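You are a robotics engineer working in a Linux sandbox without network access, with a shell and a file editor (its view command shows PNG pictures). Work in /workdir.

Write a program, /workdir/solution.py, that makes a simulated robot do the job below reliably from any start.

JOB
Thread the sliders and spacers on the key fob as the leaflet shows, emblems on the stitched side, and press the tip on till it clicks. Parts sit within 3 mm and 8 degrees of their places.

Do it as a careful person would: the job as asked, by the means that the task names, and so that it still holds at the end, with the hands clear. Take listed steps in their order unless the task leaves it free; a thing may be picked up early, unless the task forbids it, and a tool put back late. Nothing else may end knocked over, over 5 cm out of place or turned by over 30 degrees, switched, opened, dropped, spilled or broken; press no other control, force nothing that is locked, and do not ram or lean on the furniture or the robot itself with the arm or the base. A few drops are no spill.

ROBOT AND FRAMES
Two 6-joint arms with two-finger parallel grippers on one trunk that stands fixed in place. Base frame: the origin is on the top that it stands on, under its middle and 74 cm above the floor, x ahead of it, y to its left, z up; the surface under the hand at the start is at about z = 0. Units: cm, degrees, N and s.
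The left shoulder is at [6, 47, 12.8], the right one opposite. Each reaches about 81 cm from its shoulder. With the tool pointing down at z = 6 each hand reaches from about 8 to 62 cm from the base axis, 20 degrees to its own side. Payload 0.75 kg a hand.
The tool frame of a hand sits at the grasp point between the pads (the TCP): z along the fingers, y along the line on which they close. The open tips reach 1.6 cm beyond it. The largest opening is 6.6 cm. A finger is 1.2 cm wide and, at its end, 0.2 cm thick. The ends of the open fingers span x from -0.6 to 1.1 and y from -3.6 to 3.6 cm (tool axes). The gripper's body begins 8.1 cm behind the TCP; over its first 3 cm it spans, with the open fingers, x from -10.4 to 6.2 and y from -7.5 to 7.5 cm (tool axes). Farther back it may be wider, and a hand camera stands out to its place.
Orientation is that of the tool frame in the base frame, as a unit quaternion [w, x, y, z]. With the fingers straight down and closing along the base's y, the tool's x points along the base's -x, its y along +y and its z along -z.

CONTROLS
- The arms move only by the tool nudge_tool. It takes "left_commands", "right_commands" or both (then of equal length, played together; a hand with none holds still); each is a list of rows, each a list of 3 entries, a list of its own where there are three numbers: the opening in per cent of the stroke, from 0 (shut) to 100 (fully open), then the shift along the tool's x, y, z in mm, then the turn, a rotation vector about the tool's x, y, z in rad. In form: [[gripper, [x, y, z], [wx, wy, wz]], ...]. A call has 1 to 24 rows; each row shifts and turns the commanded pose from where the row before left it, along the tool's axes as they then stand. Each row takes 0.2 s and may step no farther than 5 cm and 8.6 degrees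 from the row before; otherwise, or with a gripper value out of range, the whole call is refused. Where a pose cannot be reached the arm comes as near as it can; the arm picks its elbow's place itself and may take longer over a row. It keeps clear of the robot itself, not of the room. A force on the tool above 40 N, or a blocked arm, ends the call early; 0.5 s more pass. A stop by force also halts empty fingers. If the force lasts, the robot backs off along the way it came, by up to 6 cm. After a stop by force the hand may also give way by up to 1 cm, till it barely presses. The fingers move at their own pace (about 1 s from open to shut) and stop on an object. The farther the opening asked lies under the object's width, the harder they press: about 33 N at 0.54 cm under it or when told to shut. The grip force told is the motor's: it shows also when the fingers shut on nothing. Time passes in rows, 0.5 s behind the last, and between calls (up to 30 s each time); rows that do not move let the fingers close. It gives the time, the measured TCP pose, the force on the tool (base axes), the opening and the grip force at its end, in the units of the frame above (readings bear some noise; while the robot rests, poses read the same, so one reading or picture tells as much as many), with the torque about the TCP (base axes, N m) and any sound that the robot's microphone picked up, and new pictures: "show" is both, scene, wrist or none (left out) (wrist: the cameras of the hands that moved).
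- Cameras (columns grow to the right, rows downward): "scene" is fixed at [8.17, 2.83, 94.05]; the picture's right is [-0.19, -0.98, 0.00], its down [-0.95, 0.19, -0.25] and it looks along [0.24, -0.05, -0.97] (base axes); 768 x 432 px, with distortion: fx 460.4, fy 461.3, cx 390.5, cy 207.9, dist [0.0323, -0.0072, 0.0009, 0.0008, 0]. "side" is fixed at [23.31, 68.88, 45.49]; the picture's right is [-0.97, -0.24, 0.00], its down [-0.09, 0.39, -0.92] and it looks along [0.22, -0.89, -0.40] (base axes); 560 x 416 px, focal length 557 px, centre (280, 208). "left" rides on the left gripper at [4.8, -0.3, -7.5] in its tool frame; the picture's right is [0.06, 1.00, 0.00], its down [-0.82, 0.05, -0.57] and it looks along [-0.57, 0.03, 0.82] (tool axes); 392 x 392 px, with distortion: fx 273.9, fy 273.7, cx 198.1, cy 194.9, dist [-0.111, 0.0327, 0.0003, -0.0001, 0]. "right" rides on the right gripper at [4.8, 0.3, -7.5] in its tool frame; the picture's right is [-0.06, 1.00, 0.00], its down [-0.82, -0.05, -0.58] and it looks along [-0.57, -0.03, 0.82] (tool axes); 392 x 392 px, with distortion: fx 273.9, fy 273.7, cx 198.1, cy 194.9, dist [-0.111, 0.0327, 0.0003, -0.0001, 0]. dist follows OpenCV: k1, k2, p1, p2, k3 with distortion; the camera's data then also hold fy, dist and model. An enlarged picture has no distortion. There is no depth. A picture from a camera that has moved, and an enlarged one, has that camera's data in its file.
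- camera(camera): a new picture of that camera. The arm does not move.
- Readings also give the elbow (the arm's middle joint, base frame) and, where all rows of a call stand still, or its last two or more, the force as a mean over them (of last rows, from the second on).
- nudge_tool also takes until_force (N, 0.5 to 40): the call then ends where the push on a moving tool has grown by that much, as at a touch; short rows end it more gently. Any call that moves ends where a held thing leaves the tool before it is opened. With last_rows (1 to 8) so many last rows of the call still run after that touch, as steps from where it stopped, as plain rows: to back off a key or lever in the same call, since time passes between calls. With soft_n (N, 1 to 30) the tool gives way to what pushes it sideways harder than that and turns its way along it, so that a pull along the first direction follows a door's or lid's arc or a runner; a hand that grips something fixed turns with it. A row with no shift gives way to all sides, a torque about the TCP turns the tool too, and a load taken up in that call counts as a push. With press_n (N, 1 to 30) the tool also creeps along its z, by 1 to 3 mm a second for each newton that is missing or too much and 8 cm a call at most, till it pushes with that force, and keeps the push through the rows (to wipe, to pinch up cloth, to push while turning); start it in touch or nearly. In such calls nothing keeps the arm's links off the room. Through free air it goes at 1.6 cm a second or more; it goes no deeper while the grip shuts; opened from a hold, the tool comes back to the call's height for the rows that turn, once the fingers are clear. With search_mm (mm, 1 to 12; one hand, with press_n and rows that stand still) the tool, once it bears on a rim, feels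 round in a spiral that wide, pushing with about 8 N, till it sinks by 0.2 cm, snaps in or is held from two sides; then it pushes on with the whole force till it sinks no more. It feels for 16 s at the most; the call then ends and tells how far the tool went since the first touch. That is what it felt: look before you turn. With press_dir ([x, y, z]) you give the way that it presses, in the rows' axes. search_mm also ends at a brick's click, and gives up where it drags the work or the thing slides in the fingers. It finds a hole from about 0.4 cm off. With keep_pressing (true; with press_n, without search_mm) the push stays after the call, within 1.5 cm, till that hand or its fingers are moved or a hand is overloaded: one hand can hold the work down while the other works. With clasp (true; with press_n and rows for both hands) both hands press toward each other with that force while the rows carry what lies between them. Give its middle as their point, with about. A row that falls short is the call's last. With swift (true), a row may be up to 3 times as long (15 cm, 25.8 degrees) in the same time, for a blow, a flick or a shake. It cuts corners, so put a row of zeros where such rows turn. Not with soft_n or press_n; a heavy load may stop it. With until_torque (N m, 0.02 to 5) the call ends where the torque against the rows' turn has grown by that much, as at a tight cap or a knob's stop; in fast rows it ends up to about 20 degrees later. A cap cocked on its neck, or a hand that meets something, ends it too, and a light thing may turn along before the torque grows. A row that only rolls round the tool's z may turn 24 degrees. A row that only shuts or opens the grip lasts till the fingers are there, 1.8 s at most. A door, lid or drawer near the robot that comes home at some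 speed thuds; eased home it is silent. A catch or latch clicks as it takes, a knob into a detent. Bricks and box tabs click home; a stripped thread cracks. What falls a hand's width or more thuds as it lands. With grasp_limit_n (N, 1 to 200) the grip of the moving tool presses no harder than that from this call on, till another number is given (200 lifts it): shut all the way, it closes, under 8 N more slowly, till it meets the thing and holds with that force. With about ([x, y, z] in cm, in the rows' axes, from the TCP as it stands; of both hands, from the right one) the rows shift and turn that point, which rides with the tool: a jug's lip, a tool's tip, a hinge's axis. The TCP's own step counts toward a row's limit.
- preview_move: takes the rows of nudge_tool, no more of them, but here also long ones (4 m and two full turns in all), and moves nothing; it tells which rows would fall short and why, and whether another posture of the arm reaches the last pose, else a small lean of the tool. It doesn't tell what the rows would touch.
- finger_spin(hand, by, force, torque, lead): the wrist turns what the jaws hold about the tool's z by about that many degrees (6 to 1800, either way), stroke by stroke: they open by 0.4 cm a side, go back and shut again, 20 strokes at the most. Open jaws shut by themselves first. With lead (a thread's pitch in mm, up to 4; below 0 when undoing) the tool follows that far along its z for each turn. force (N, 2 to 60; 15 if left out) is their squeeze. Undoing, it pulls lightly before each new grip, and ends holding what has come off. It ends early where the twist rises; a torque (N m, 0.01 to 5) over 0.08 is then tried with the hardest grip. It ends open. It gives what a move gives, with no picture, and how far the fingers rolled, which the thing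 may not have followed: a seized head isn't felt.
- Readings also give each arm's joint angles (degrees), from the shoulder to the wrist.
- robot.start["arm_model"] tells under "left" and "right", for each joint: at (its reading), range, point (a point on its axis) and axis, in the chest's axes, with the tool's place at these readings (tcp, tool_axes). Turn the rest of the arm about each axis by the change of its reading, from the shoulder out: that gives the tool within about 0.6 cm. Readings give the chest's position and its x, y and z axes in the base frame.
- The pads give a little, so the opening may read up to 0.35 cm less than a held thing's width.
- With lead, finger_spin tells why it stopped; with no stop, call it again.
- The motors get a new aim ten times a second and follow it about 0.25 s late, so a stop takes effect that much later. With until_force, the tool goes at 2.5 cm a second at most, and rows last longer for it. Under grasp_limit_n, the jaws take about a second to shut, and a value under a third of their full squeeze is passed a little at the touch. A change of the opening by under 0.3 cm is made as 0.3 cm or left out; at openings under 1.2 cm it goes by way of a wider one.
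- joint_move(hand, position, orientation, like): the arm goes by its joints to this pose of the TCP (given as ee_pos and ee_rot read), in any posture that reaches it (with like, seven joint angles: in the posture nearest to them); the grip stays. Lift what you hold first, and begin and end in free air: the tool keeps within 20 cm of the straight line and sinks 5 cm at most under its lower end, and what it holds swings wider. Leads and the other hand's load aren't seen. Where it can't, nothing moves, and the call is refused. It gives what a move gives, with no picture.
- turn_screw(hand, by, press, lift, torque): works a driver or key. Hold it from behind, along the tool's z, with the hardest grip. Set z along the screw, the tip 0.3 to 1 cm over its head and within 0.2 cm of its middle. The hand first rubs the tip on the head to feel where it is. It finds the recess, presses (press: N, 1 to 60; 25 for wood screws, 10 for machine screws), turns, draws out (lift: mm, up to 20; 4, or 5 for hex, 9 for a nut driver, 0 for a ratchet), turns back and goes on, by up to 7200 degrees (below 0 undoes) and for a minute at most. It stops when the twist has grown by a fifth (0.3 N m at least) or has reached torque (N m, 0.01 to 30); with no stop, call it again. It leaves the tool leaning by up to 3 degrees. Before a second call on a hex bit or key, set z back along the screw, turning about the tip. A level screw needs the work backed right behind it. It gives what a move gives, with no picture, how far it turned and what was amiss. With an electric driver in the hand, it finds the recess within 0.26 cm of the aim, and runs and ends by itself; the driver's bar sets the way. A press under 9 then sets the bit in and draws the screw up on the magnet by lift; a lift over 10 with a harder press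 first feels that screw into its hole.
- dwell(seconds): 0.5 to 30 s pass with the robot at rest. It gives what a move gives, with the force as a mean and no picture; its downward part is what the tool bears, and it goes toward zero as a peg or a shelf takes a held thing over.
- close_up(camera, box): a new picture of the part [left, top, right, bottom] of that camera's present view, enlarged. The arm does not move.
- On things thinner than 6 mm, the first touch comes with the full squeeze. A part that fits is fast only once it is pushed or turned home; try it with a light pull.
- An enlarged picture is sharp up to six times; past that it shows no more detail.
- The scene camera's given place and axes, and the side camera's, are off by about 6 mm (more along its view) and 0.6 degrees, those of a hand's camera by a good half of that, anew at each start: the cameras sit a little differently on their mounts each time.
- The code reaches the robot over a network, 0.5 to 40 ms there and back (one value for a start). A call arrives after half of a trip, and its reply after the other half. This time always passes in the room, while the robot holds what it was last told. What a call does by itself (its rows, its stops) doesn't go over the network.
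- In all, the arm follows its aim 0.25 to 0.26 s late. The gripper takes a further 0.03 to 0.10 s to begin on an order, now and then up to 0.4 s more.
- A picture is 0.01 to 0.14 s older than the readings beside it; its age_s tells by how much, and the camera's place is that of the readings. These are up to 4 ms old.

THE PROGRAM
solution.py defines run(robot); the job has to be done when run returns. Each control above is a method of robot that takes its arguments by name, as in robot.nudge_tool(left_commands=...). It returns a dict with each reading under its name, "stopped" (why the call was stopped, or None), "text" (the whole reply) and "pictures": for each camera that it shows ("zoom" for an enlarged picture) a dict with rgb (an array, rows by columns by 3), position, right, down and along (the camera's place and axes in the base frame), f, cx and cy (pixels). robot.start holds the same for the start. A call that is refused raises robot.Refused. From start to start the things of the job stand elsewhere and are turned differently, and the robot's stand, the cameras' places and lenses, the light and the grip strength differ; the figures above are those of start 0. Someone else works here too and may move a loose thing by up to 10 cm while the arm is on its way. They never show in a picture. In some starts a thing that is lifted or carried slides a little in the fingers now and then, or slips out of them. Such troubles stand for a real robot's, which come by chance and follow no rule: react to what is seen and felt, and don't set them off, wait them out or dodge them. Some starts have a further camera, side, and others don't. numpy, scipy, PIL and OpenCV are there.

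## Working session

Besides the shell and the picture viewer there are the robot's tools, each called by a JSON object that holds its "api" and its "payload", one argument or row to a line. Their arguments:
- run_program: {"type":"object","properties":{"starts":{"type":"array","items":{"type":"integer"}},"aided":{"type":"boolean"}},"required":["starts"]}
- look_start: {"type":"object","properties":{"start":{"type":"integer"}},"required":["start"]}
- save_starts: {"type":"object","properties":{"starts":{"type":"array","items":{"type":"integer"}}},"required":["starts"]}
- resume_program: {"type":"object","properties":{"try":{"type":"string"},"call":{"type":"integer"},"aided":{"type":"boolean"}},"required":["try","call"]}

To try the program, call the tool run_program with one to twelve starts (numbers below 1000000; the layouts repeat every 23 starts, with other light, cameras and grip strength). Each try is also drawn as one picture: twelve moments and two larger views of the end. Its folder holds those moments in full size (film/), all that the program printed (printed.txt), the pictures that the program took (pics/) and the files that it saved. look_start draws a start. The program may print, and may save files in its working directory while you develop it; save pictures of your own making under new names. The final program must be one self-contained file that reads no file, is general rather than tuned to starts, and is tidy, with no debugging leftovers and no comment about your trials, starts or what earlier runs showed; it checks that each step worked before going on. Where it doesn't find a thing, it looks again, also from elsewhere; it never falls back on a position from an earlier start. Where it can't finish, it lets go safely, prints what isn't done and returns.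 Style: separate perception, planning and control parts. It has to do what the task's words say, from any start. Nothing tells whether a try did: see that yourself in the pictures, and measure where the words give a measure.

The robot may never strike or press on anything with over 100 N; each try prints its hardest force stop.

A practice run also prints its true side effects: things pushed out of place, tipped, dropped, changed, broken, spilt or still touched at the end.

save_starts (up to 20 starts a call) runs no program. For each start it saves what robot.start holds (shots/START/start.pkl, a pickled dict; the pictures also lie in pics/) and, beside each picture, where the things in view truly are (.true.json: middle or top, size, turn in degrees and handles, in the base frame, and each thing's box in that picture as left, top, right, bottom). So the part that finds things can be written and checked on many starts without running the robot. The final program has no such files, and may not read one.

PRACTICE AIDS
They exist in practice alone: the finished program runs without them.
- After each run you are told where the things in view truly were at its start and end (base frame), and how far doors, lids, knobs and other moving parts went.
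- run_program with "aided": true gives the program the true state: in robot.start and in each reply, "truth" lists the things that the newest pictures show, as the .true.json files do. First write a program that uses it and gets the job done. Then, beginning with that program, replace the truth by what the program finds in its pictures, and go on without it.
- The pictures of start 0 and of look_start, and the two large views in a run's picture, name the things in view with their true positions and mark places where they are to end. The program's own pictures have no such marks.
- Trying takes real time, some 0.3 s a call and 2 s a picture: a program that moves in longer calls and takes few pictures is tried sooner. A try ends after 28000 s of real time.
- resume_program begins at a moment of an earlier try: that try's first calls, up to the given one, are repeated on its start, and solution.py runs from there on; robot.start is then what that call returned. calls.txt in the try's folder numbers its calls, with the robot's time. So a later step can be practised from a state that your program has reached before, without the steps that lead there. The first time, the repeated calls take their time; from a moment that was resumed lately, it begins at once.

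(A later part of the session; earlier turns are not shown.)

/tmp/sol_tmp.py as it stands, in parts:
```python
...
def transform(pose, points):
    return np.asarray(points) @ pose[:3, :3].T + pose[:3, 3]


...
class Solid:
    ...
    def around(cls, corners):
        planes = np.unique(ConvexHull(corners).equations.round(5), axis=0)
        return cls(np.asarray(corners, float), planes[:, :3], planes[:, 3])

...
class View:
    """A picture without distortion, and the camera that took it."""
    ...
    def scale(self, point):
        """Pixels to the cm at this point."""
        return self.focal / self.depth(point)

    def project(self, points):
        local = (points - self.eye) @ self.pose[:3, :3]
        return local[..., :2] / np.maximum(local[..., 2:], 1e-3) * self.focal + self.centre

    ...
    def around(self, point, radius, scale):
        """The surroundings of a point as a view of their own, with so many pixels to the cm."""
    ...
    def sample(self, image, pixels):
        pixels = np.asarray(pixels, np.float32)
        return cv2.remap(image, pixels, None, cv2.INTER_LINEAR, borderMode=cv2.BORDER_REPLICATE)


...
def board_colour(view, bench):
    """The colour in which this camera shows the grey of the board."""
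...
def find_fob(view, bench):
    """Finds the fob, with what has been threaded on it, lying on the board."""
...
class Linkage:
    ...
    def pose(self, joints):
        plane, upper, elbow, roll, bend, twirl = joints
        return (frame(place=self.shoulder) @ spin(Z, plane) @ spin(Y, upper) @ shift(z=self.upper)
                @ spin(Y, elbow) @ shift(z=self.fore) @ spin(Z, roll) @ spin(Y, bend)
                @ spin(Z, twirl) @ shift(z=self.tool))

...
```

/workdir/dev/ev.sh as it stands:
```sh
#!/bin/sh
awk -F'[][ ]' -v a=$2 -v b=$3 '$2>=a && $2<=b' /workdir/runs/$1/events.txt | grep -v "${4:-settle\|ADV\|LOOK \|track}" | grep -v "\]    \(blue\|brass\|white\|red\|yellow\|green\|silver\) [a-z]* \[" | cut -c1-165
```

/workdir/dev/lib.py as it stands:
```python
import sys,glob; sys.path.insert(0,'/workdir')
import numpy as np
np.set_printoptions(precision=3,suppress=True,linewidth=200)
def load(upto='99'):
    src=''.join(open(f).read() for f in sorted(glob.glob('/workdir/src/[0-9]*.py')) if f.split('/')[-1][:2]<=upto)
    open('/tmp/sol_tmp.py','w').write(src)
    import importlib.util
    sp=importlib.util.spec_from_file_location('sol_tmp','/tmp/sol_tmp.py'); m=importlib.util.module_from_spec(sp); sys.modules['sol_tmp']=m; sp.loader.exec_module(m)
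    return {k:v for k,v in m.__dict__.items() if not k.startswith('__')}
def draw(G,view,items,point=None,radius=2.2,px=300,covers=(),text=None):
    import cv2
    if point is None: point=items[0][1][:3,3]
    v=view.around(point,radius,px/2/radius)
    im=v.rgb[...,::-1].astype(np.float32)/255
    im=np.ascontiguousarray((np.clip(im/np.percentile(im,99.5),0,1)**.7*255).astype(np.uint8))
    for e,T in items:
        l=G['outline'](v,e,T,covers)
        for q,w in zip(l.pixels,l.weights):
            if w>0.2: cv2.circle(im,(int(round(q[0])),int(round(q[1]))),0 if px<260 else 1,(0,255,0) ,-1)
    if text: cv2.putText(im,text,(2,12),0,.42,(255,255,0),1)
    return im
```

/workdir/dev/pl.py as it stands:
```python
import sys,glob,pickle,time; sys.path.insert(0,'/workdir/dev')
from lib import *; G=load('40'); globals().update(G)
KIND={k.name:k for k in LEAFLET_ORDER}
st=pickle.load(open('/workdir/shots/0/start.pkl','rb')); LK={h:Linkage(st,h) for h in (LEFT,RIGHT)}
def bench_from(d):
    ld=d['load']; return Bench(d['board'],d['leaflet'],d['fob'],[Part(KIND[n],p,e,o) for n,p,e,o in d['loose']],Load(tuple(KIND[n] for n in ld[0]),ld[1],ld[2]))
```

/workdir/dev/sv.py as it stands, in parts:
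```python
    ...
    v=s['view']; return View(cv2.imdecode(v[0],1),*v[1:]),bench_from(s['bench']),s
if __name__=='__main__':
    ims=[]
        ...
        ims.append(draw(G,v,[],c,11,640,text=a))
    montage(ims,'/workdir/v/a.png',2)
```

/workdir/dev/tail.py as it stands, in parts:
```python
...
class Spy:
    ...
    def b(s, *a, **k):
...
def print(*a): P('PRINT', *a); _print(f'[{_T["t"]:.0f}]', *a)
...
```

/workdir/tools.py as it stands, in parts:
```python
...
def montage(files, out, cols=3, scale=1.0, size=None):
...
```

```bash
cd /workdir; for r in 300 302 304 306 308 310 312 314; do echo "== $r"; cat runs/022_start$r/printed.txt | cut -c1-150; done; du -sh runs; df -h /workdir | tail -1
```

```text
== 300
[200] Looking again, as the silver tip is not where it was.
[316] Looking again, as the brass spacer is not in the hand as it should be.
[466] Looking again, as the fob is no longer held.
[486] Looking again, as the fob is no longer held.
[622] Looking again, as the brass spacer is not in the hand as it should be.
[781] Looking again, as the brass spacer is not in the hand as it should be.
[853] Looking again, as the brass spacer is not where it was.
[931] Looking again, as the fob is not where it was.
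[1083] Looking again, as the brass spacer is not in sight.
[1244] Looking again, as the fob is not where it was.
[1298] Looking again, as the right camera does not find the fob.
[1365] Looking again, as the yellow slider is not where it was.
[1440] Looking again, as the brass spacer was not grasped.
[1528] Looking again, as a move ended early (stopped in row 1 (left hand): the force on the tool passed its limit at 40 N (the readings are from after
[1694] Looking again, as the yellow slider was not grasped.
[1805] Looking again, as the brass spacer is not where it was.
[1812] Not done: yellow slider, brass spacer, green slider, silver tip
[1812] threaded 6 sim 1812.2 cpu 462 real 2994 looks 204 calls 1206
== 302
[260] Looking again, as the fob is not where it was.
[503] Looking again, as the brass spacer is not in the hand as it should be.
[684] Looking again, as the fob is no longer held.
[703] Looking again, as the fob is no longer held.
[765] Looking again, as the white slider is not where it was.
[947] Looking again, as the brass spacer is not in the hand as it should be.
[996] Looking again, as a move ended early (stopped in row 3 (left hand): the held thing left the tool; the commanded pose is now the measured one).
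[999] Looking again, as the fob is no longer held.
[1151] Looking again, as the brass spacer is not in the hand as it should be.
[1302] Done: all parts are on the fob, and the tip has clicked.
[1302] threaded 10 sim 1302.2 cpu 335 real 2312 looks 158 calls 959
== 304
[95] Looking again, as the brass spacer is not where it was.
[364] Looking again, as the brass spacer was not grasped.
[445] Looking again, as a move ended early (stopped in row 1 (right hand): the force on the tool passed its limit at 46 N (the readings are from after
[553] Looking again, as the brass spacer is not in the hand as it should be.
[718] Looking again, as the brass spacer is not in sight.
[960] Looking again, as the fob is no longer held.
[981] Looking again, as the fob is no longer held.
[1026] Looking again, as the white slider is not where it was.
[1079] Looking again, as the white slider cannot be grasped.
[1221] Looking again, as the brass spacer is not in sight.
[1361] Looking again, as the brass spacer is not in sight.
[1451] Looking again, as the white slider was not grasped.
[1501] Looking again, as the white slider is not where it was.
[1554] Looking again, as the white slider is not where it was.
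[1604] Looking again, as the white slider is not where it was.
[1687] Looking again, as the white slider is not where it was.
[1696] Not done: white slider, brass spacer, red slider, brass spacer, yellow slider, brass spacer, green slider, silver tip
[1696] threaded 2 sim 1696.3 cpu 450 real 2616 looks 221 calls 1202
== 306
[268] Looking again, as the brass spacer is not where it was.
[374] Looking again, as the brass spacer is not in the hand as it should be.
[552] Looking again, as the fob is no longer held.
[575] Looking again, as the fob is no longer held.
[614] Looking again, as a move ended early (stopped in row 2 (right hand): the force on the tool passed its limit at 40 N (the readings are from after
[655] Looking again, as the white slider is not where it was.
[697] Looking again, as the white slider is not where it was.
[737] Looking again, as the white slider is not where it was.
[783] Looking again, as a move ended early (stopped in row 2 (right hand): the force on the tool passed its limit at 48 N (the readings are from after
[826] Looking again, as the white slider is not where it was.
[866] Looking again, as the white slider is not where it was.
[908] Looking again, as a move ended early (stopped in row 2 (right hand): the force on the tool passed its limit at 49 N (the readings are from after
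[952] Looking again, as a move ended early (stopped in row 3 (right hand): the force on the tool passed its limit at 46 N (the readings are from after
[959] Not done: white slider, brass spacer, red slider, brass spacer, yellow slider, brass spacer, green slider, silver tip
[959] threaded 2 sim 959.4 cpu 311 real 1705 looks 104 calls 662
== 308
[428] Looking again, as the brass spacer is not in the hand as it should be.
[592] Looking again, as the fob is no longer held.
[615] Looking again, as the fob is no longer held.
[648] Looking again, as the white slider is not where it was.
[687] Looking again, as the white slider is not where it was.
[728] Looking again, as the white slider is not where it was.
[768] Looking again, as the white slider is not where it was.
[808] Looking again, as the white slider is not where it was.
[848] Looking again, as the white slider is not where it was.
[885] Looking again, as the white slider is not where it was.
[924] Looking again, as the white slider is not where it was.
[964] Looking again, as the white slider is not where it was.
[970] Not done: white slider, brass spacer, red slider, brass spacer, yellow slider, brass spacer, green slider, silver tip
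[970] threaded 2 sim 970.3 cpu 290 real 1679 looks 107 calls 708
== 310
[100] Looking again, as the red slider is not where it was.
[176] Looking again, as a move ended early (stopped in row 1 (left hand): the force on the tool passed its limit at 48 N (the readings are from after 
[420] Looking again, as the brass spacer is not in the hand as it should be.
[567] Looking again, as the fob is no longer held.
[589] Looking again, as the fob is no longer held.
[758] Looking again, as the brass spacer is not in the hand as it should be.
[922] Looking again, as the brass spacer is not in the hand as it should be.
[1082] Done: all parts are on the fob, and the tip has clicked.
[1082] threaded 10 sim 1082.1 cpu 306 real 1940 looks 121 calls 770
== 312
[166] Looking again, as the brass spacer is not where it was.
[620] Looking again, as the brass spacer is not in the hand as it should be.
[817] Looking again, as the fob is no longer held.
[838] Looking again, as the fob is no longer held.
[981] Looking again, as the brass spacer is not in the hand as it should be.
[1146] Looking again, as the brass spacer is not in the hand as it should be.
[1395] Done: all parts are on the fob, and the tip has clicked.
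[1395] threaded 10 sim 1395.1 cpu 355 real 2409 looks 166 calls 923
== 314
[141] Looking again, as the red slider is not where it was.
[202] Looking again, as the red slider is not where it was.
[364] Looking again, as the brass spacer is not in the hand as it should be.
[540] Looking again, as the fob is no longer held.
[558] Looking again, as the fob is no longer held.
[703] Looking again, as the brass spacer is not in the hand as it should be.
[895] Looking again, as the brass spacer is not in the hand as it should be.
[1122] Done: all parts are on the fob, and the tip has clicked.
[1122] threaded 10 sim 1122.4 cpu 332 real 2150 looks 130 calls 814
5.6G	runs
/dev/vda        252G  7.1G   75G   9% /
```

```bash
cd /workdir; cat > dev/mkloads.py <<'EOF'
from pl import *
import os,re
out=[]; chk=[]
for d in sorted(glob.glob('/workdir/runs/0*_start*')):
    if int(d.split('/')[-1][:3])<15 or not os.path.exists(d+'/log.pkl'): continue
    L=pickle.load(open(d+'/log.pkl','rb')); run=d.split('/')[-1]
    n=0
    for s in L.get('surveys',[]):
        if s['bench']['fob'] is None or len(s['bench']['load'])<3: continue
        s['run']=run; out.append(s); n+=1
    m=0
    for i,l in enumerate(L['looks']):
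        if l['tag']=='check' and l.get('fits') and l['strap'] is not None and l['h']=='right' and l['kind'] is None:
            chk.append(dict(run=run,i=i,view=(cv2.imencode('.png',l['view'][0])[1],*l['view'][1:]),bench=l['bench'],fits=l['fits'],truth=l['truth'],op=l['op'],mount=l['mount'],other=l['other'])); m+=1
    print(run,n,m,flush=True)
pickle.dump(out,open('/workdir/dev/loads_s.pkl','wb')); pickle.dump(chk,open('/workdir/dev/loads_c.pkl','wb'))
EOF
cd dev; OMP_NUM_THREADS=1 python3 mkloads.py | awk '{printf "%s:%s/%s ", $1,$2,$3}'; ls -la loads_*.pkl; python3 - <<'EOF'
import pickle
S=pickle.load(open('/workdir/dev/loads_s.pkl','rb'))
s=[s for s in S if s['truth']][-1]
print(s['truth'])
EOF
```

```text
015_start1:0/0 015_start10:0/0 015_start7:0/0 015_start8:0/0 016_start1:0/3 016_start10:0/1 017_start1:0/1 017_start10:0/0 018_start1:1/10 018_start10:1/10 018_start12:1/10 018_start7:1/10 019_start230:1/10 019_start232:2/10 019_start233:3/10 019_start234:2/10 019_start235:3/10 019_start236:2/10 020_start238:1/10 020_start239:1/10 020_start241:1/10 020_start243:1/10 020_start244:1/10 020_start245:1/10 020_start246:1/10 020_start247:2/10 020_start248:18/0 020_start249:1/10 020_start250:2/10 020_start251:1/10 021_start248:1/10 021_start252:2/10 021_start254:1/10 021_start260:1/10 021_start263:3/10 021_start265:1/10 021_start270:2/10 021_start271:2/10 022_start300:14/7 022_start302:8/9 022_start304:14/3 022_start306:11/3 022_start308:10/3 022_start310:7/9 022_start312:6/10 022_start314:7/10 -rw-r--r-- 1 agent agent  69198636 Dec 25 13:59 loads_c.pkl
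-rw-r--r-- 1 agent agent 639939451 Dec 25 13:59 loads_s.pkl
[{'name': 'slider key fob', 'centre': [34.0, 4.1, 2.0], 'size': [1.1, 3.3, 17.8], 'yaw': -62.0, 'tilt': 90, 'foot_top_z': [1.4, 2.5]}, {'name': 'blue slider', 'centre': [33.9, 5.9, 2.0], 'size': [1.4, 2.3, 1.1], 'yaw': -89.0, 'tilt': 0, 'foot_top_z': [1.4, 2.5]}, {'name': 'brass spacer', 'centre': [33.9, 4.8, 2.0], 'size': [0.8, 2.3, 1.1], 'yaw': -89.0, 'tilt': 0, 'foot_top_z': [1.4, 2.5]}, {'name': 'white slider', 'centre': [34.0, 3.7, 2.0], 'size': [1.4, 2.3, 1.1], 'yaw': 91.0, 'tilt': 0, 'foot_top_z': [1.4, 2.5]}, {'name': 'brass spacer', 'centre': [34.1, -1.9, 2.0], 'size': [0.8, 2.3, 1.1], 'yaw': -89.0, 'tilt': 180, 'foot_top_z': [1.4, 2.5]}, {'name': 'red slider', 'centre': [34.0, 1.4, 2.0], 'size': [1.4, 2.3, 1.1], 'yaw': -89.0, 'tilt': 0, 'foot_top_z': [1.4, 2.5]}, {'name': 'brass spacer', 'centre': [34.0, 0.3, 2.0], 'size': [0.8, 2.3, 1.1], 'yaw': -89.0, 'tilt': 0, 'foot_top_z': [1.4, 2.5]}, {'name': 'yellow slider', 'centre': [34.0, -0.8, 2.0], 'size': [1.4, 2.3, 1.1], 'yaw': -89.0, 'tilt': 0, 'foot_top_z': [1.4, 2.5]}, {'name': 'brass spacer', 'centre': [34.0, 2.6, 2.0], 'size': [0.8, 2.3, 1.1], 'yaw': -89.0, 'tilt': 0, 'foot_top_z': [1.4, 2.5]}, {'name': 'green slider', 'centre': [34.1, -3.0, 2.0], 'size': [1.4, 2.3, 1.1], 'yaw': -89.0, 'tilt': 0, 'foot_top_z': [1.4, 2.5]}, {'name': 'silver strap tip', 'centre': [34.2, -4.8, 2.0], 'size': [1.1, 2.3, 2.1], 'yaw': -109.0, 'tilt': 89, 'foot_top_z': [1.4, 2.5]}, {'name': 'yellow duster', 'centre': [31.2, 45.9, 2.3], 'corners': [[18.5, 42.3, 1.7], [23.5, 36.8, 0.1], [41.4, 45.2, 0.4], [42.1, 48.5, 0.2]], 'top_z': 6.5, 'own_corners': [[42.1, 48.5, 0.2], [32.7, 46.8, 0.1], [23.5, 36.8, 0.1], [33.3, 48.8, 6.2]], 'lies_open': 0.2}]
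```

```bash
cd /workdir/dev; cat > mkloads2.py <<'EOF'
from pl import *
S=pickle.load(open('loads_s.pkl','rb')); out=[]
for s in S:
    v=s['view']; view=View(cv2.imdecode(v[0],1),*v[1:]); b=bench_from(s['bench'])
    f=find_fob(view,b)
    c=view.around(transform(f.pose,8*X),12,view.scale(f.pose[:3,3]))
    out.append(dict(run=s['run'],t=s['t'],view=(cv2.imencode('.png',c.rgb)[1],c.pose,c.focal,c.centre),bench=s['bench'],truth=s['truth'],fob=f.pose,share=f.share,grey=board_colour(view,b)))
    print(s['run'],round(s['t']),len(b.load.kinds),round(f.share,2),flush=True)
pickle.dump(out,open('loads_s2.pkl','wb'))
EOF
OMP_NUM_THREADS=1 timeout 570 python3 mkloads2.py | awk '{printf "%s@%s:%s/%s ", substr($1,1,3) "_" substr($1,10),$2,$3,$4}'; ls -la loads_s2.pkl && rm loads_s.pkl
```

```text
018_1@539:10/0.87 018_10@538:10/0.9 018_12@549:10/0.82 018_7@552:10/0.92 019_230@699:10/0.88 019_232@40:0/0.91 019_232@668:10/0.84 019_233@448:2/0.91 019_233@493:2/0.91 019_233@807:10/0.88 019_234@573:8/0.88 019_234@703:10/0.89 019_235@219:0/0.94 019_235@242:0/0.94 019_235@697:10/0.87 019_236@221:0/0.9 019_236@627:10/0.84 020_238@699:10/0.8 020_239@678:10/0.88 020_241@782:10/0.88 020_243@702:10/0.86 020_244@703:10/0.89 020_245@580:10/0.89 020_246@620:10/0.89 020_247@596:6/0.86 020_247@821:10/0.91 020_248@146:0/0.92 020_248@311:0/0.91 020_248@311:0/0.91 020_248@368:0/0.93 020_248@368:0/0.93 020_248@424:0/0.92 020_248@424:0/0.92 020_248@478:0/0.91 020_248@478:0/0.91 020_248@537:0/0.92 020_248@537:0/0.92 020_248@596:0/0.91 020_248@596:0/0.91 020_248@652:0/0.91 020_248@652:0/0.91 020_248@705:0/0.91 020_248@705:0/0.92 020_248@760:0/0.91 020_249@700:10/0.91 020_250@190:0/0.89 020_250@762:10/0.77 020_251@623:10/0.82 021_248@730:10/0.88 021_252@97:0/0.88 021_252@762:10/0.76 021_254@685:10/0.87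 021_260@618:10/0.87 021_263@41:0/0.94 021_263@206:0/0.94 021_263@721:10/0.85 021_265@678:10/0.85 021_270@164:0/0.95 021_270@792:10/0.83 021_271@247:0/0.9 021_271@773:10/0.83 022_300@207:0/0.93 022_300@336:1/0.89 022_300@491:3/0.9 022_300@644:5/0.8 022_300@802:7/0.89 022_300@858:7/0.89 022_300@942:7/0.84 022_300@1089:7/0.87 022_300@1280:7/0.59 022_300@1304:7/0.73 022_300@1370:6/0.86 022_300@1446:6/0.86 022_300@1537:6/0.86 022_300@1701:6/0.85 022_302@270:0/0.9 022_302@522:1/0.85 022_302@708:3/0.82 022_302@772:2/0.88 022_302@968:5/0.86 022_302@1004:5/0.84 022_302@1171:7/0.81 022_302@1302:10/0.83 022_304@106:0/0.77 022_304@384:1/0.82 022_304@466:1/0.83 022_304@575:1/0.81 022_304@724:1/0.92 022_304@986:3/0.84 022_304@1033:2/0.85 022_304@1086:2/0.85 022_304@1227:2/0.82 022_304@1367:2/0.81 022_304@1456:2/0.85 022_304@1508:2/0.84 022_304@1560:2/0.85 022_304@1611:2/0.85 022_306@287:1/0.85 022_306@395:1/0.9 022_306@580:3/0.88 022_306@620:2/0.86 022_306@662:2/0.86 022_306@703:2/0.86 022_306@744:2/0.86 022_306@790:2/0.86 022_306@833:2/0.85 022_306@872:2/0.86 022_306@914:2/0.86 022_308@449:1/0.85 022_308@620:3/0.83 022_308@655:2/0.87 022_308@694:2/0.88 022_308@736:2/0.88 022_308@774:2/0.88 022_308@815:2/0.87 022_308@854:2/0.88 022_308@892:2/0.88 022_308@930:2/0.88 022_310@110:0/0.93 022_310@180:0/0.93 022_310@444:1/0.87 022_310@594:3/0.89 022_310@780:5/0.87 022_310@945:7/0.82 022_310@1082:10/0.83 022_312@171:0/0.93 022_312@644:1/0.92 022_312@842:3/0.92 022_312@1004:5/0.87 022_312@1172:7/0.86 022_312@1395:10/0.89 022_314@146:0/0.92 022_314@207:0/0.92 022_314@387:1/0.92 022_314@563:3/0.9 022_314@727:5/0.86 022_314@937:7/0.87 022_314@1122:10/0.83 -rw-r--r-- 1 agent agent 56529112 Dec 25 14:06 loads_s2.pkl
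```

```bash
cd /workdir/dev; cat > strips.py <<'EOF'
from pl import *
sys.path.insert(0,'/workdir'); from tools import montage
def strip(view,pose,px=22,z=0.55,half=1.7):
    xs=np.arange(-2.5,15,1/px); ys=np.arange(half,-half,-1/px)
    P=np.dstack([*np.meshgrid(xs,ys),np.full((len(ys),len(xs)),z)])
    return view.sample(view.rgb,view.project(transform(pose,P)))[...,::-1].copy()
if __name__=='__main__':
    S=[s for s in pickle.load(open('loads_s2.pkl','rb')) if len(s['bench']['load'][0])>0]
    ims=[]
    for s in S[int(sys.argv[1]):int(sys.argv[2])]:
        v=s['view']; im=strip(View(cv2.imdecode(v[0],1),*v[1:]),s['fob'])
        cv2.putText(im,f"{s['run'][9:]}@{s['t']:.0f} n{len(s['bench']['load'][0])}",(2,9),0,.36,(0,255,255),1); ims.append(im)
    print(len(S)); montage(ims,'/workdir/v/a.png',3)
EOF
python3 strips.py 12 57
```

```text
102
```

View /workdir/v/a.png

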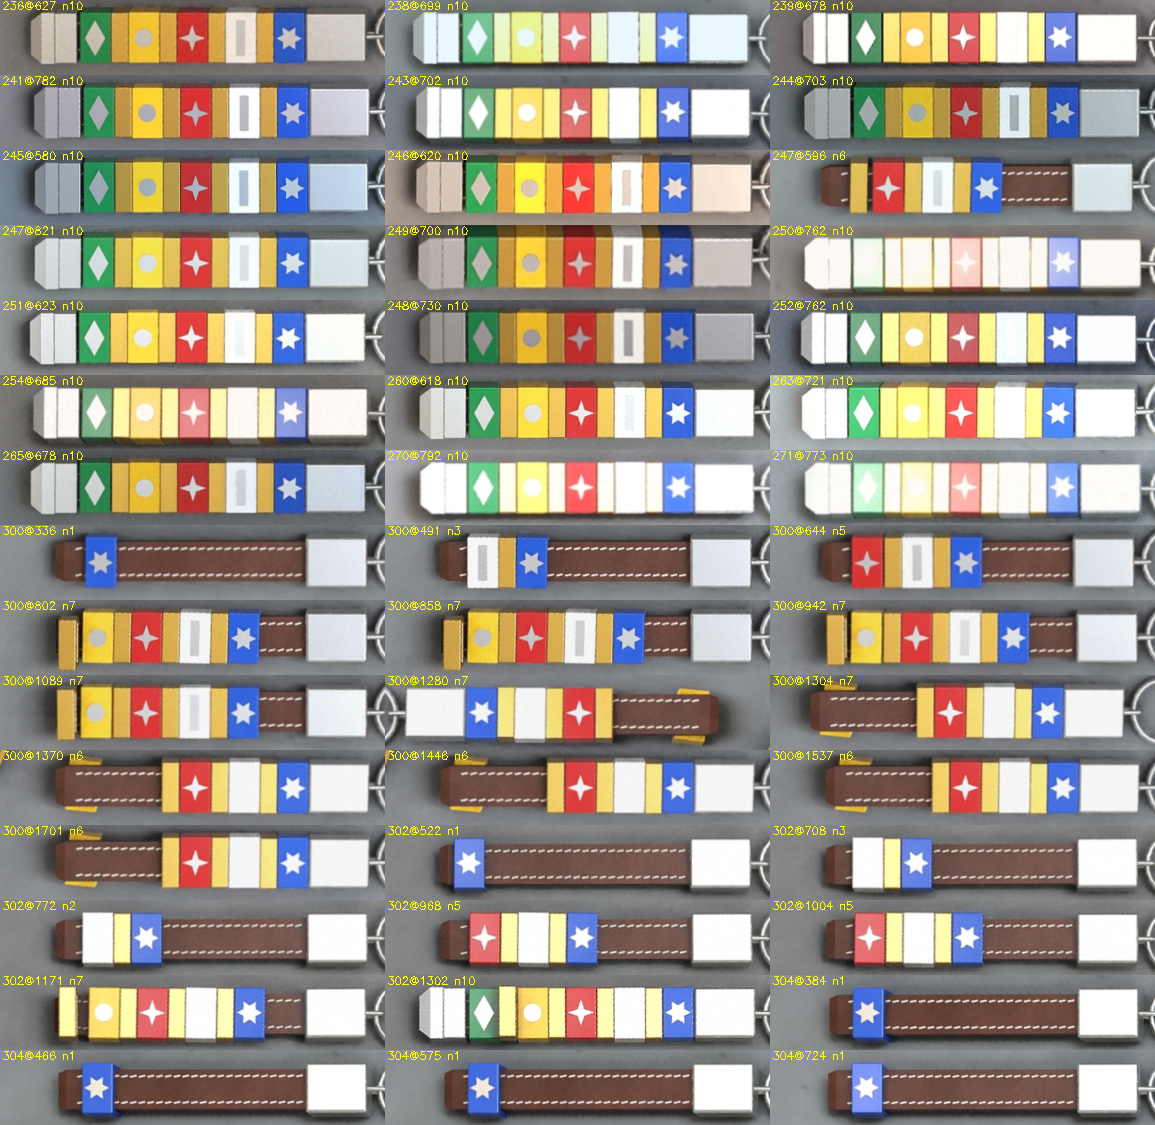

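```bash
cd /workdir; dev/ev.sh 022_start300 780 1310 | cut -c1-150 | grep -v "emblem\|learn\|   load"
```

```text
[781 L93 c541] PRINT Looking again, as the brass spacer is not in the hand as it should be.
[781 L93 c541] SURVEY
[784 L93 c543] FREE_FOB
[788 L93 c545] SET_DOWN left
[802 L94 c566]    find fob 0.89
[802 L94 c566] SEARCH_PARTS
[826 L97 c575] LAY_OUT brass spacer right 22>22 [ 50.25 -26.     0.4 ] [27.77 -3.7   1.8 ]
[826 L97 c575] APPROACH right lean 22 open 3.7 cost 5.9 brass spacer [ 50.25 -26.     0.4 ]
[842 L98 c578]    sight brass spacer merit 4.0 share 0.84 [ 0.62 -0.16  0.5 ] [ -1.8 -59.3   1.8] reach 2.0
[842 L99 c579]    sight brass spacer merit 5.6 share 0.75 [1.1  1.59 0.92] [  0.8 -69.2  -8.5] reach 2.0
[842 L99 c579] LAY_OUT brass spacer right -20>2 [ 51.38 -24.42   1.37] [27.76 -5.7   1.95]
[842 L99 c579] APPROACH right lean -20 open 3.7 cost 2.5 brass spacer [ 51.38 -24.42   1.37]
[853 L100 c584]    sight brass spacer merit -3.1 share 0.83 [-1.12  0.04 -0.78] [ -9.2 -21.1   6.2] reach 1.4
[853 L101 c585]    sight brass spacer merit -2.3 share 0.82 [-1.07 -1.79 -0.75] [ -9.3 -21.    5.9] reach 2.0
[853 L101 c585] PRINT Looking again, as the brass spacer is not where it was.
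[853 L101 c585] SURVEY
[858 L101 c600]    find fob 0.89
[858 L101 c600] SEARCH_PARTS
[896 L106 c616] LAY_OUT brass spacer right -0>-0 [34.7  -4.51  1.95] [27.76 -5.7   1.95]
[896 L106 c616] APPROACH right lean -0 open 3.3 cost 4.1 brass spacer [34.7  -4.51  1.95]
[906 L107 c621]    sight brass spacer merit 2.1 share 0.93 [-0.22  0.35  0.52] [ 2.1 -1.5 -0.7] reach 2.0
[906 L107 c621] TAKE right lean 0 open 3.3 cost 4.1 brass spacer [34.48 -4.05  1.95]
[909 L107 c624]    close 2.3 2.24 33.0
[911 L108 c626] SET_DOWN right
[920 L109 c634]    sight brass spacer merit 12.0 share 0.96 [ 0.08 -0.06  0.35] [ 4.   0.3 -0.1] reach 1.4
[920 L109 c634] HOLD_FOB
[931 L110 c640] PRINT Looking again, as the fob is not where it was.
[931 L110 c640] SURVEY
[942 L110 c655]    find fob 0.84
[942 L110 c655] SEARCH_PARTS
[942 L110 c655] CALIBRATE right
[958 L111 c658] bench from above 0.79 [ 0.39 -0.43 -0.24] [ 1.1 -1.5 -0.4]
[1001 L117 c681] CALIBRATE left
[1007 L118 c684] bench from above 0.9 [-0.05 -0.03 -0.09] [0.9 0.4 0.2]
[1051 L127 c712] MOVE_FOB
[1051 L127 c712] HOLD_FOB
[1068 L129 c720]    close 2.2 2.2 33.0
[1070 L130 c723] FREE_FOB
[1070 L130 c723] SET_DOWN left
[1083 L131 c731] PRINT Looking again, as the brass spacer is not in sight.
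[1083 L131 c731] SURVEY
[1089 L131 c746]    find fob 0.87
[1089 L131 c746] SEARCH_PARTS
[1089 L131 c746] CALIBRATE right
[1105 L132 c749] bench from above 0.79 [-0.01  0.13 -0.06] [ 0.5 -1.6 -0.2]
[1149 L138 c772] CALIBRATE left
[1154 L139 c775] bench from above 0.89 [ 0.08 -0.02 -0.19] [ 0.4 -0.5 -0. ]
[1166 L141 c781] LAY_OUT brass spacer right -0>-0 [30.35 -2.43  1.95] [35.29 -1.76  1.95]
[1166 L141 c781] APPROACH right lean -0 open 3.7 cost 0.0 brass spacer [30.35 -2.43  1.95]
[1179 L142 c787]    sight brass spacer merit 1.4 share 0.91 [0.57 0.84 0.09] [ 1.2 -1.6 -1.7] reach 2.0
[1179 L142 c787] TAKE right lean 0 open 3.7 cost 0.0 brass spacer [30.82 -1.69  1.95]
[1183 L142 c790]    close 2.3 2.26 32.9
[1184 L143 c792] SET_DOWN right
[1193 L144 c800]    sight brass spacer merit 10.8 share 0.9 [ 0.03 -0.15  0.13] [ 1.3 -1.9 -0. ] reach 1.5
[1193 L144 c800] HOLD_FOB
[1218 L146 c811]    close 2.2 2.2 33.5
[1220 L147 c814] APPROACH right lean 28 open 3.2 cost 0.6 brass spacer [35.3  -1.84  1.95]
[1227 L148 c817]    sight brass spacer merit 10.0 share 0.78 [-0.58  0.49  1.25] [-1.5  0.7 -1.8] reach 1.4
[1227 L148 c817] TAKE right lean 28 open 3.2 cost 0.6 brass spacer [35.18 -1.73  1.95]
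[1230 L148 c820]    close 2.3 2.24 32.8
[1232 L148 c821] THREAD
[1236 L149 c825]   BACK OFF
[1244 L149 c826] PRINT Looking again, as the fob is not where it was.
[1244 L149 c826] SURVEY
[1244 L149 c826] SET_DOWN right
[1257 L149 c839] FREE_FOB
[1262 L149 c842] SET_DOWN left
[1280 L150 c865]    find fob 0.59
[1280 L150 c865] LAY_OUT brass spacer right -30>45 [33.88 -5.64  1.8 ] [27.84  4.3   1.95]
[1280 L150 c865] APPROACH right lean -30 open 3.3 cost 5.9 brass spacer [33.88 -5.64  1.8 ]
[1280 L150 c865] CALIBRATE right
[1298 L151 c868] bench from above 0.72 [-0.12 -0.57  0.96] [3.2 1.6 0.4]
[1298 L151 c868] PRINT Looking again, as the right camera does not find the fob.
[1298 L151 c868] SURVEY
[1304 L151 c882]    find fob 0.73
[1304 L151 c882] SEARCH_PARTS
[1304 L151 c882] CALIBRATE right
```

```bash
cd /workdir; dev/ev.sh 022_start300 1193 1282 XXX | cut -c1-190 | head -50; cd dev; python3 show.py 022_start300 141-150 260 1
```

```text
[1193 L144 c800]    sight brass spacer merit 10.8 share 0.9 [ 0.03 -0.15  0.13] [ 1.3 -1.9 -0. ] reach 1.5
[1193 L144 c800]    learn r moved hand [ 0.02  0.07 -0.05] [-0.6  0.2  0. ] thing [ 0.02 -0.08  0.  ] [ 0.  -0.   0.4] err [ 1.38  0.94 -0.26] [-3.5  0.8  3.6]
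[1193 L144 c800] HOLD_FOB
[1204 L145 c806]    track 0.6 len 37.8 [-1.45 -4.08  0.81] [ 0.5 -4.3  2.9] chi 28.5
[1204 L145 c806]    track 0.75 len 52.6 [ 0.33 -4.58  0.39] [0.1 0.9 2.9] chi 9.6
[1204 L145 c806]    learn l moved hand [-3.67 -0.47 -0.22] [ 0.7  0.3 -3.1] thing [ 0.17 -0.04  0.  ] [-0.   0.1  0. ] err [-1.93  1.04  0.13] [-1.4  0.9 -0.3]
[1212 L145 c807]    settle l 0 tries [-0.02 -0.09  0.06]
[1212 L146 c808]    track 0.89 len 59.1 [-0.53  0.21 -0.07] [ 0.4  0.6 -1.2] chi 2.7
[1212 L146 c808]    learn l moved hand [-0.06  0.33  0.16] [ 0.4 -0.2  0.7] thing [-0.1  -0.13 -0.01] [-0.   0.  -0.5] err [-2.02  1.36  0.29] [-1.   0.9  0.3]
[1216 L146 c810]    settle l 1 tries [-0.03 -0.06  0.03]
[1218 L146 c811]    close 2.2 2.2 33.5
[1220 L147 c814]    track 0.8 len 49.6 [ 0.   -0.07  0.03] [-0.   0.   0.5] chi 0.1
[1220 L147 c814] APPROACH right lean 28 open 3.2 cost 0.6 brass spacer [35.3  -1.84  1.95]
[1227 L148 c817]    sight brass spacer merit 10.0 share 0.78 [-0.58  0.49  1.25] [-1.5  0.7 -1.8] reach 1.4
[1227 L148 c817]    learn r moved hand [ 0.38 -0.53 -1.08] [-0.3 -0.9  0. ] thing [-0.12  0.11  0.02] [-0.  0. -1.] err [ 1.38  0.66 -1.57] [-3.4  0.   4.5]
[1227 L148 c817] TAKE right lean 28 open 3.2 cost 0.6 brass spacer [35.18 -1.73  1.95]
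[1228 L148 c818]    settle r 0 tries [ 0.07 -0.05 -0.05]
[1229 L148 c819]    settle r 0 tries [-0.02  0.07  0.04]
[1230 L148 c820]    close 2.3 2.24 32.8
[1232 L148 c821] THREAD
[1236 L149 c825]    track 0.56 len 7.6 [0.09 0.04 0.16] [-0.2 -1.9  0. ] chi 2.0
[1236 L149 c825]    track 0.78 len 7.9 [0.35 0.07 0.94] [0.1 5.4 0.4] chi 9.4
[1236 L149 c825]    track 0.37 len 35.3 [ 0.04 -0.59  0.05] [ 0.7  1.  -0.1] chi 3.7
[1236 L149 c825]    track 0.41 len 31.3 [-0.34 -1.3   0.31] [-0.6 -0.6 -0.9] chi 5.5
[1236 L149 c825]   BACK OFF
[1244 L149 c826] PRINT Looking again, as the fob is not where it was.
[1244 L149 c826] SURVEY
[1244 L149 c826] SET_DOWN right
[1253 L149 c836]    settle r 3 tries [ 0.3  -0.21  0.02]
[1257 L149 c839] FREE_FOB
[1262 L149 c842] SET_DOWN left
[1266 L149 c846]    settle l 3 tries [-0.11 -0.08  0.05]
[1267 L150 c848]    track 0.69 len 52.9 [-0.09  0.17  0.37] [ 1.5  2.  -0.5] chi 2.5
[1267 L150 c848]    track 0.65 len 50.7 [0.14 0.06 0.41] [0.5 2.1 0.5] chi 0.9
[1280 L150 c865]    find fob 0.59
[1280 L150 c865]    load 7 bare 2.78 gap 0.0 merit 3.7 share 0.6 slid -1.6
[1280 L150 c865]    load 6 bare 4.18 gap 0.05 merit -0.9 share 0.54 slid -1.6
[1280 L150 c865]    load 8 bare 3.38 gap 0 merit -6.1 share 0.48 slid -1.6
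[1280 L150 c865]   load 7 fob [34.61 11.54  1.95] -87.0 board [36.58  3.23  0.7 ]
[1280 L150 c865] LAY_OUT brass spacer right -30>45 [33.88 -5.64  1.8 ] [27.84  4.3   1.95]
[1280 L150 c865] APPROACH right lean -30 open 3.3 cost 5.9 brass spacer [33.88 -5.64  1.8 ]
[1280 L150 c865] CALIBRATE right
```

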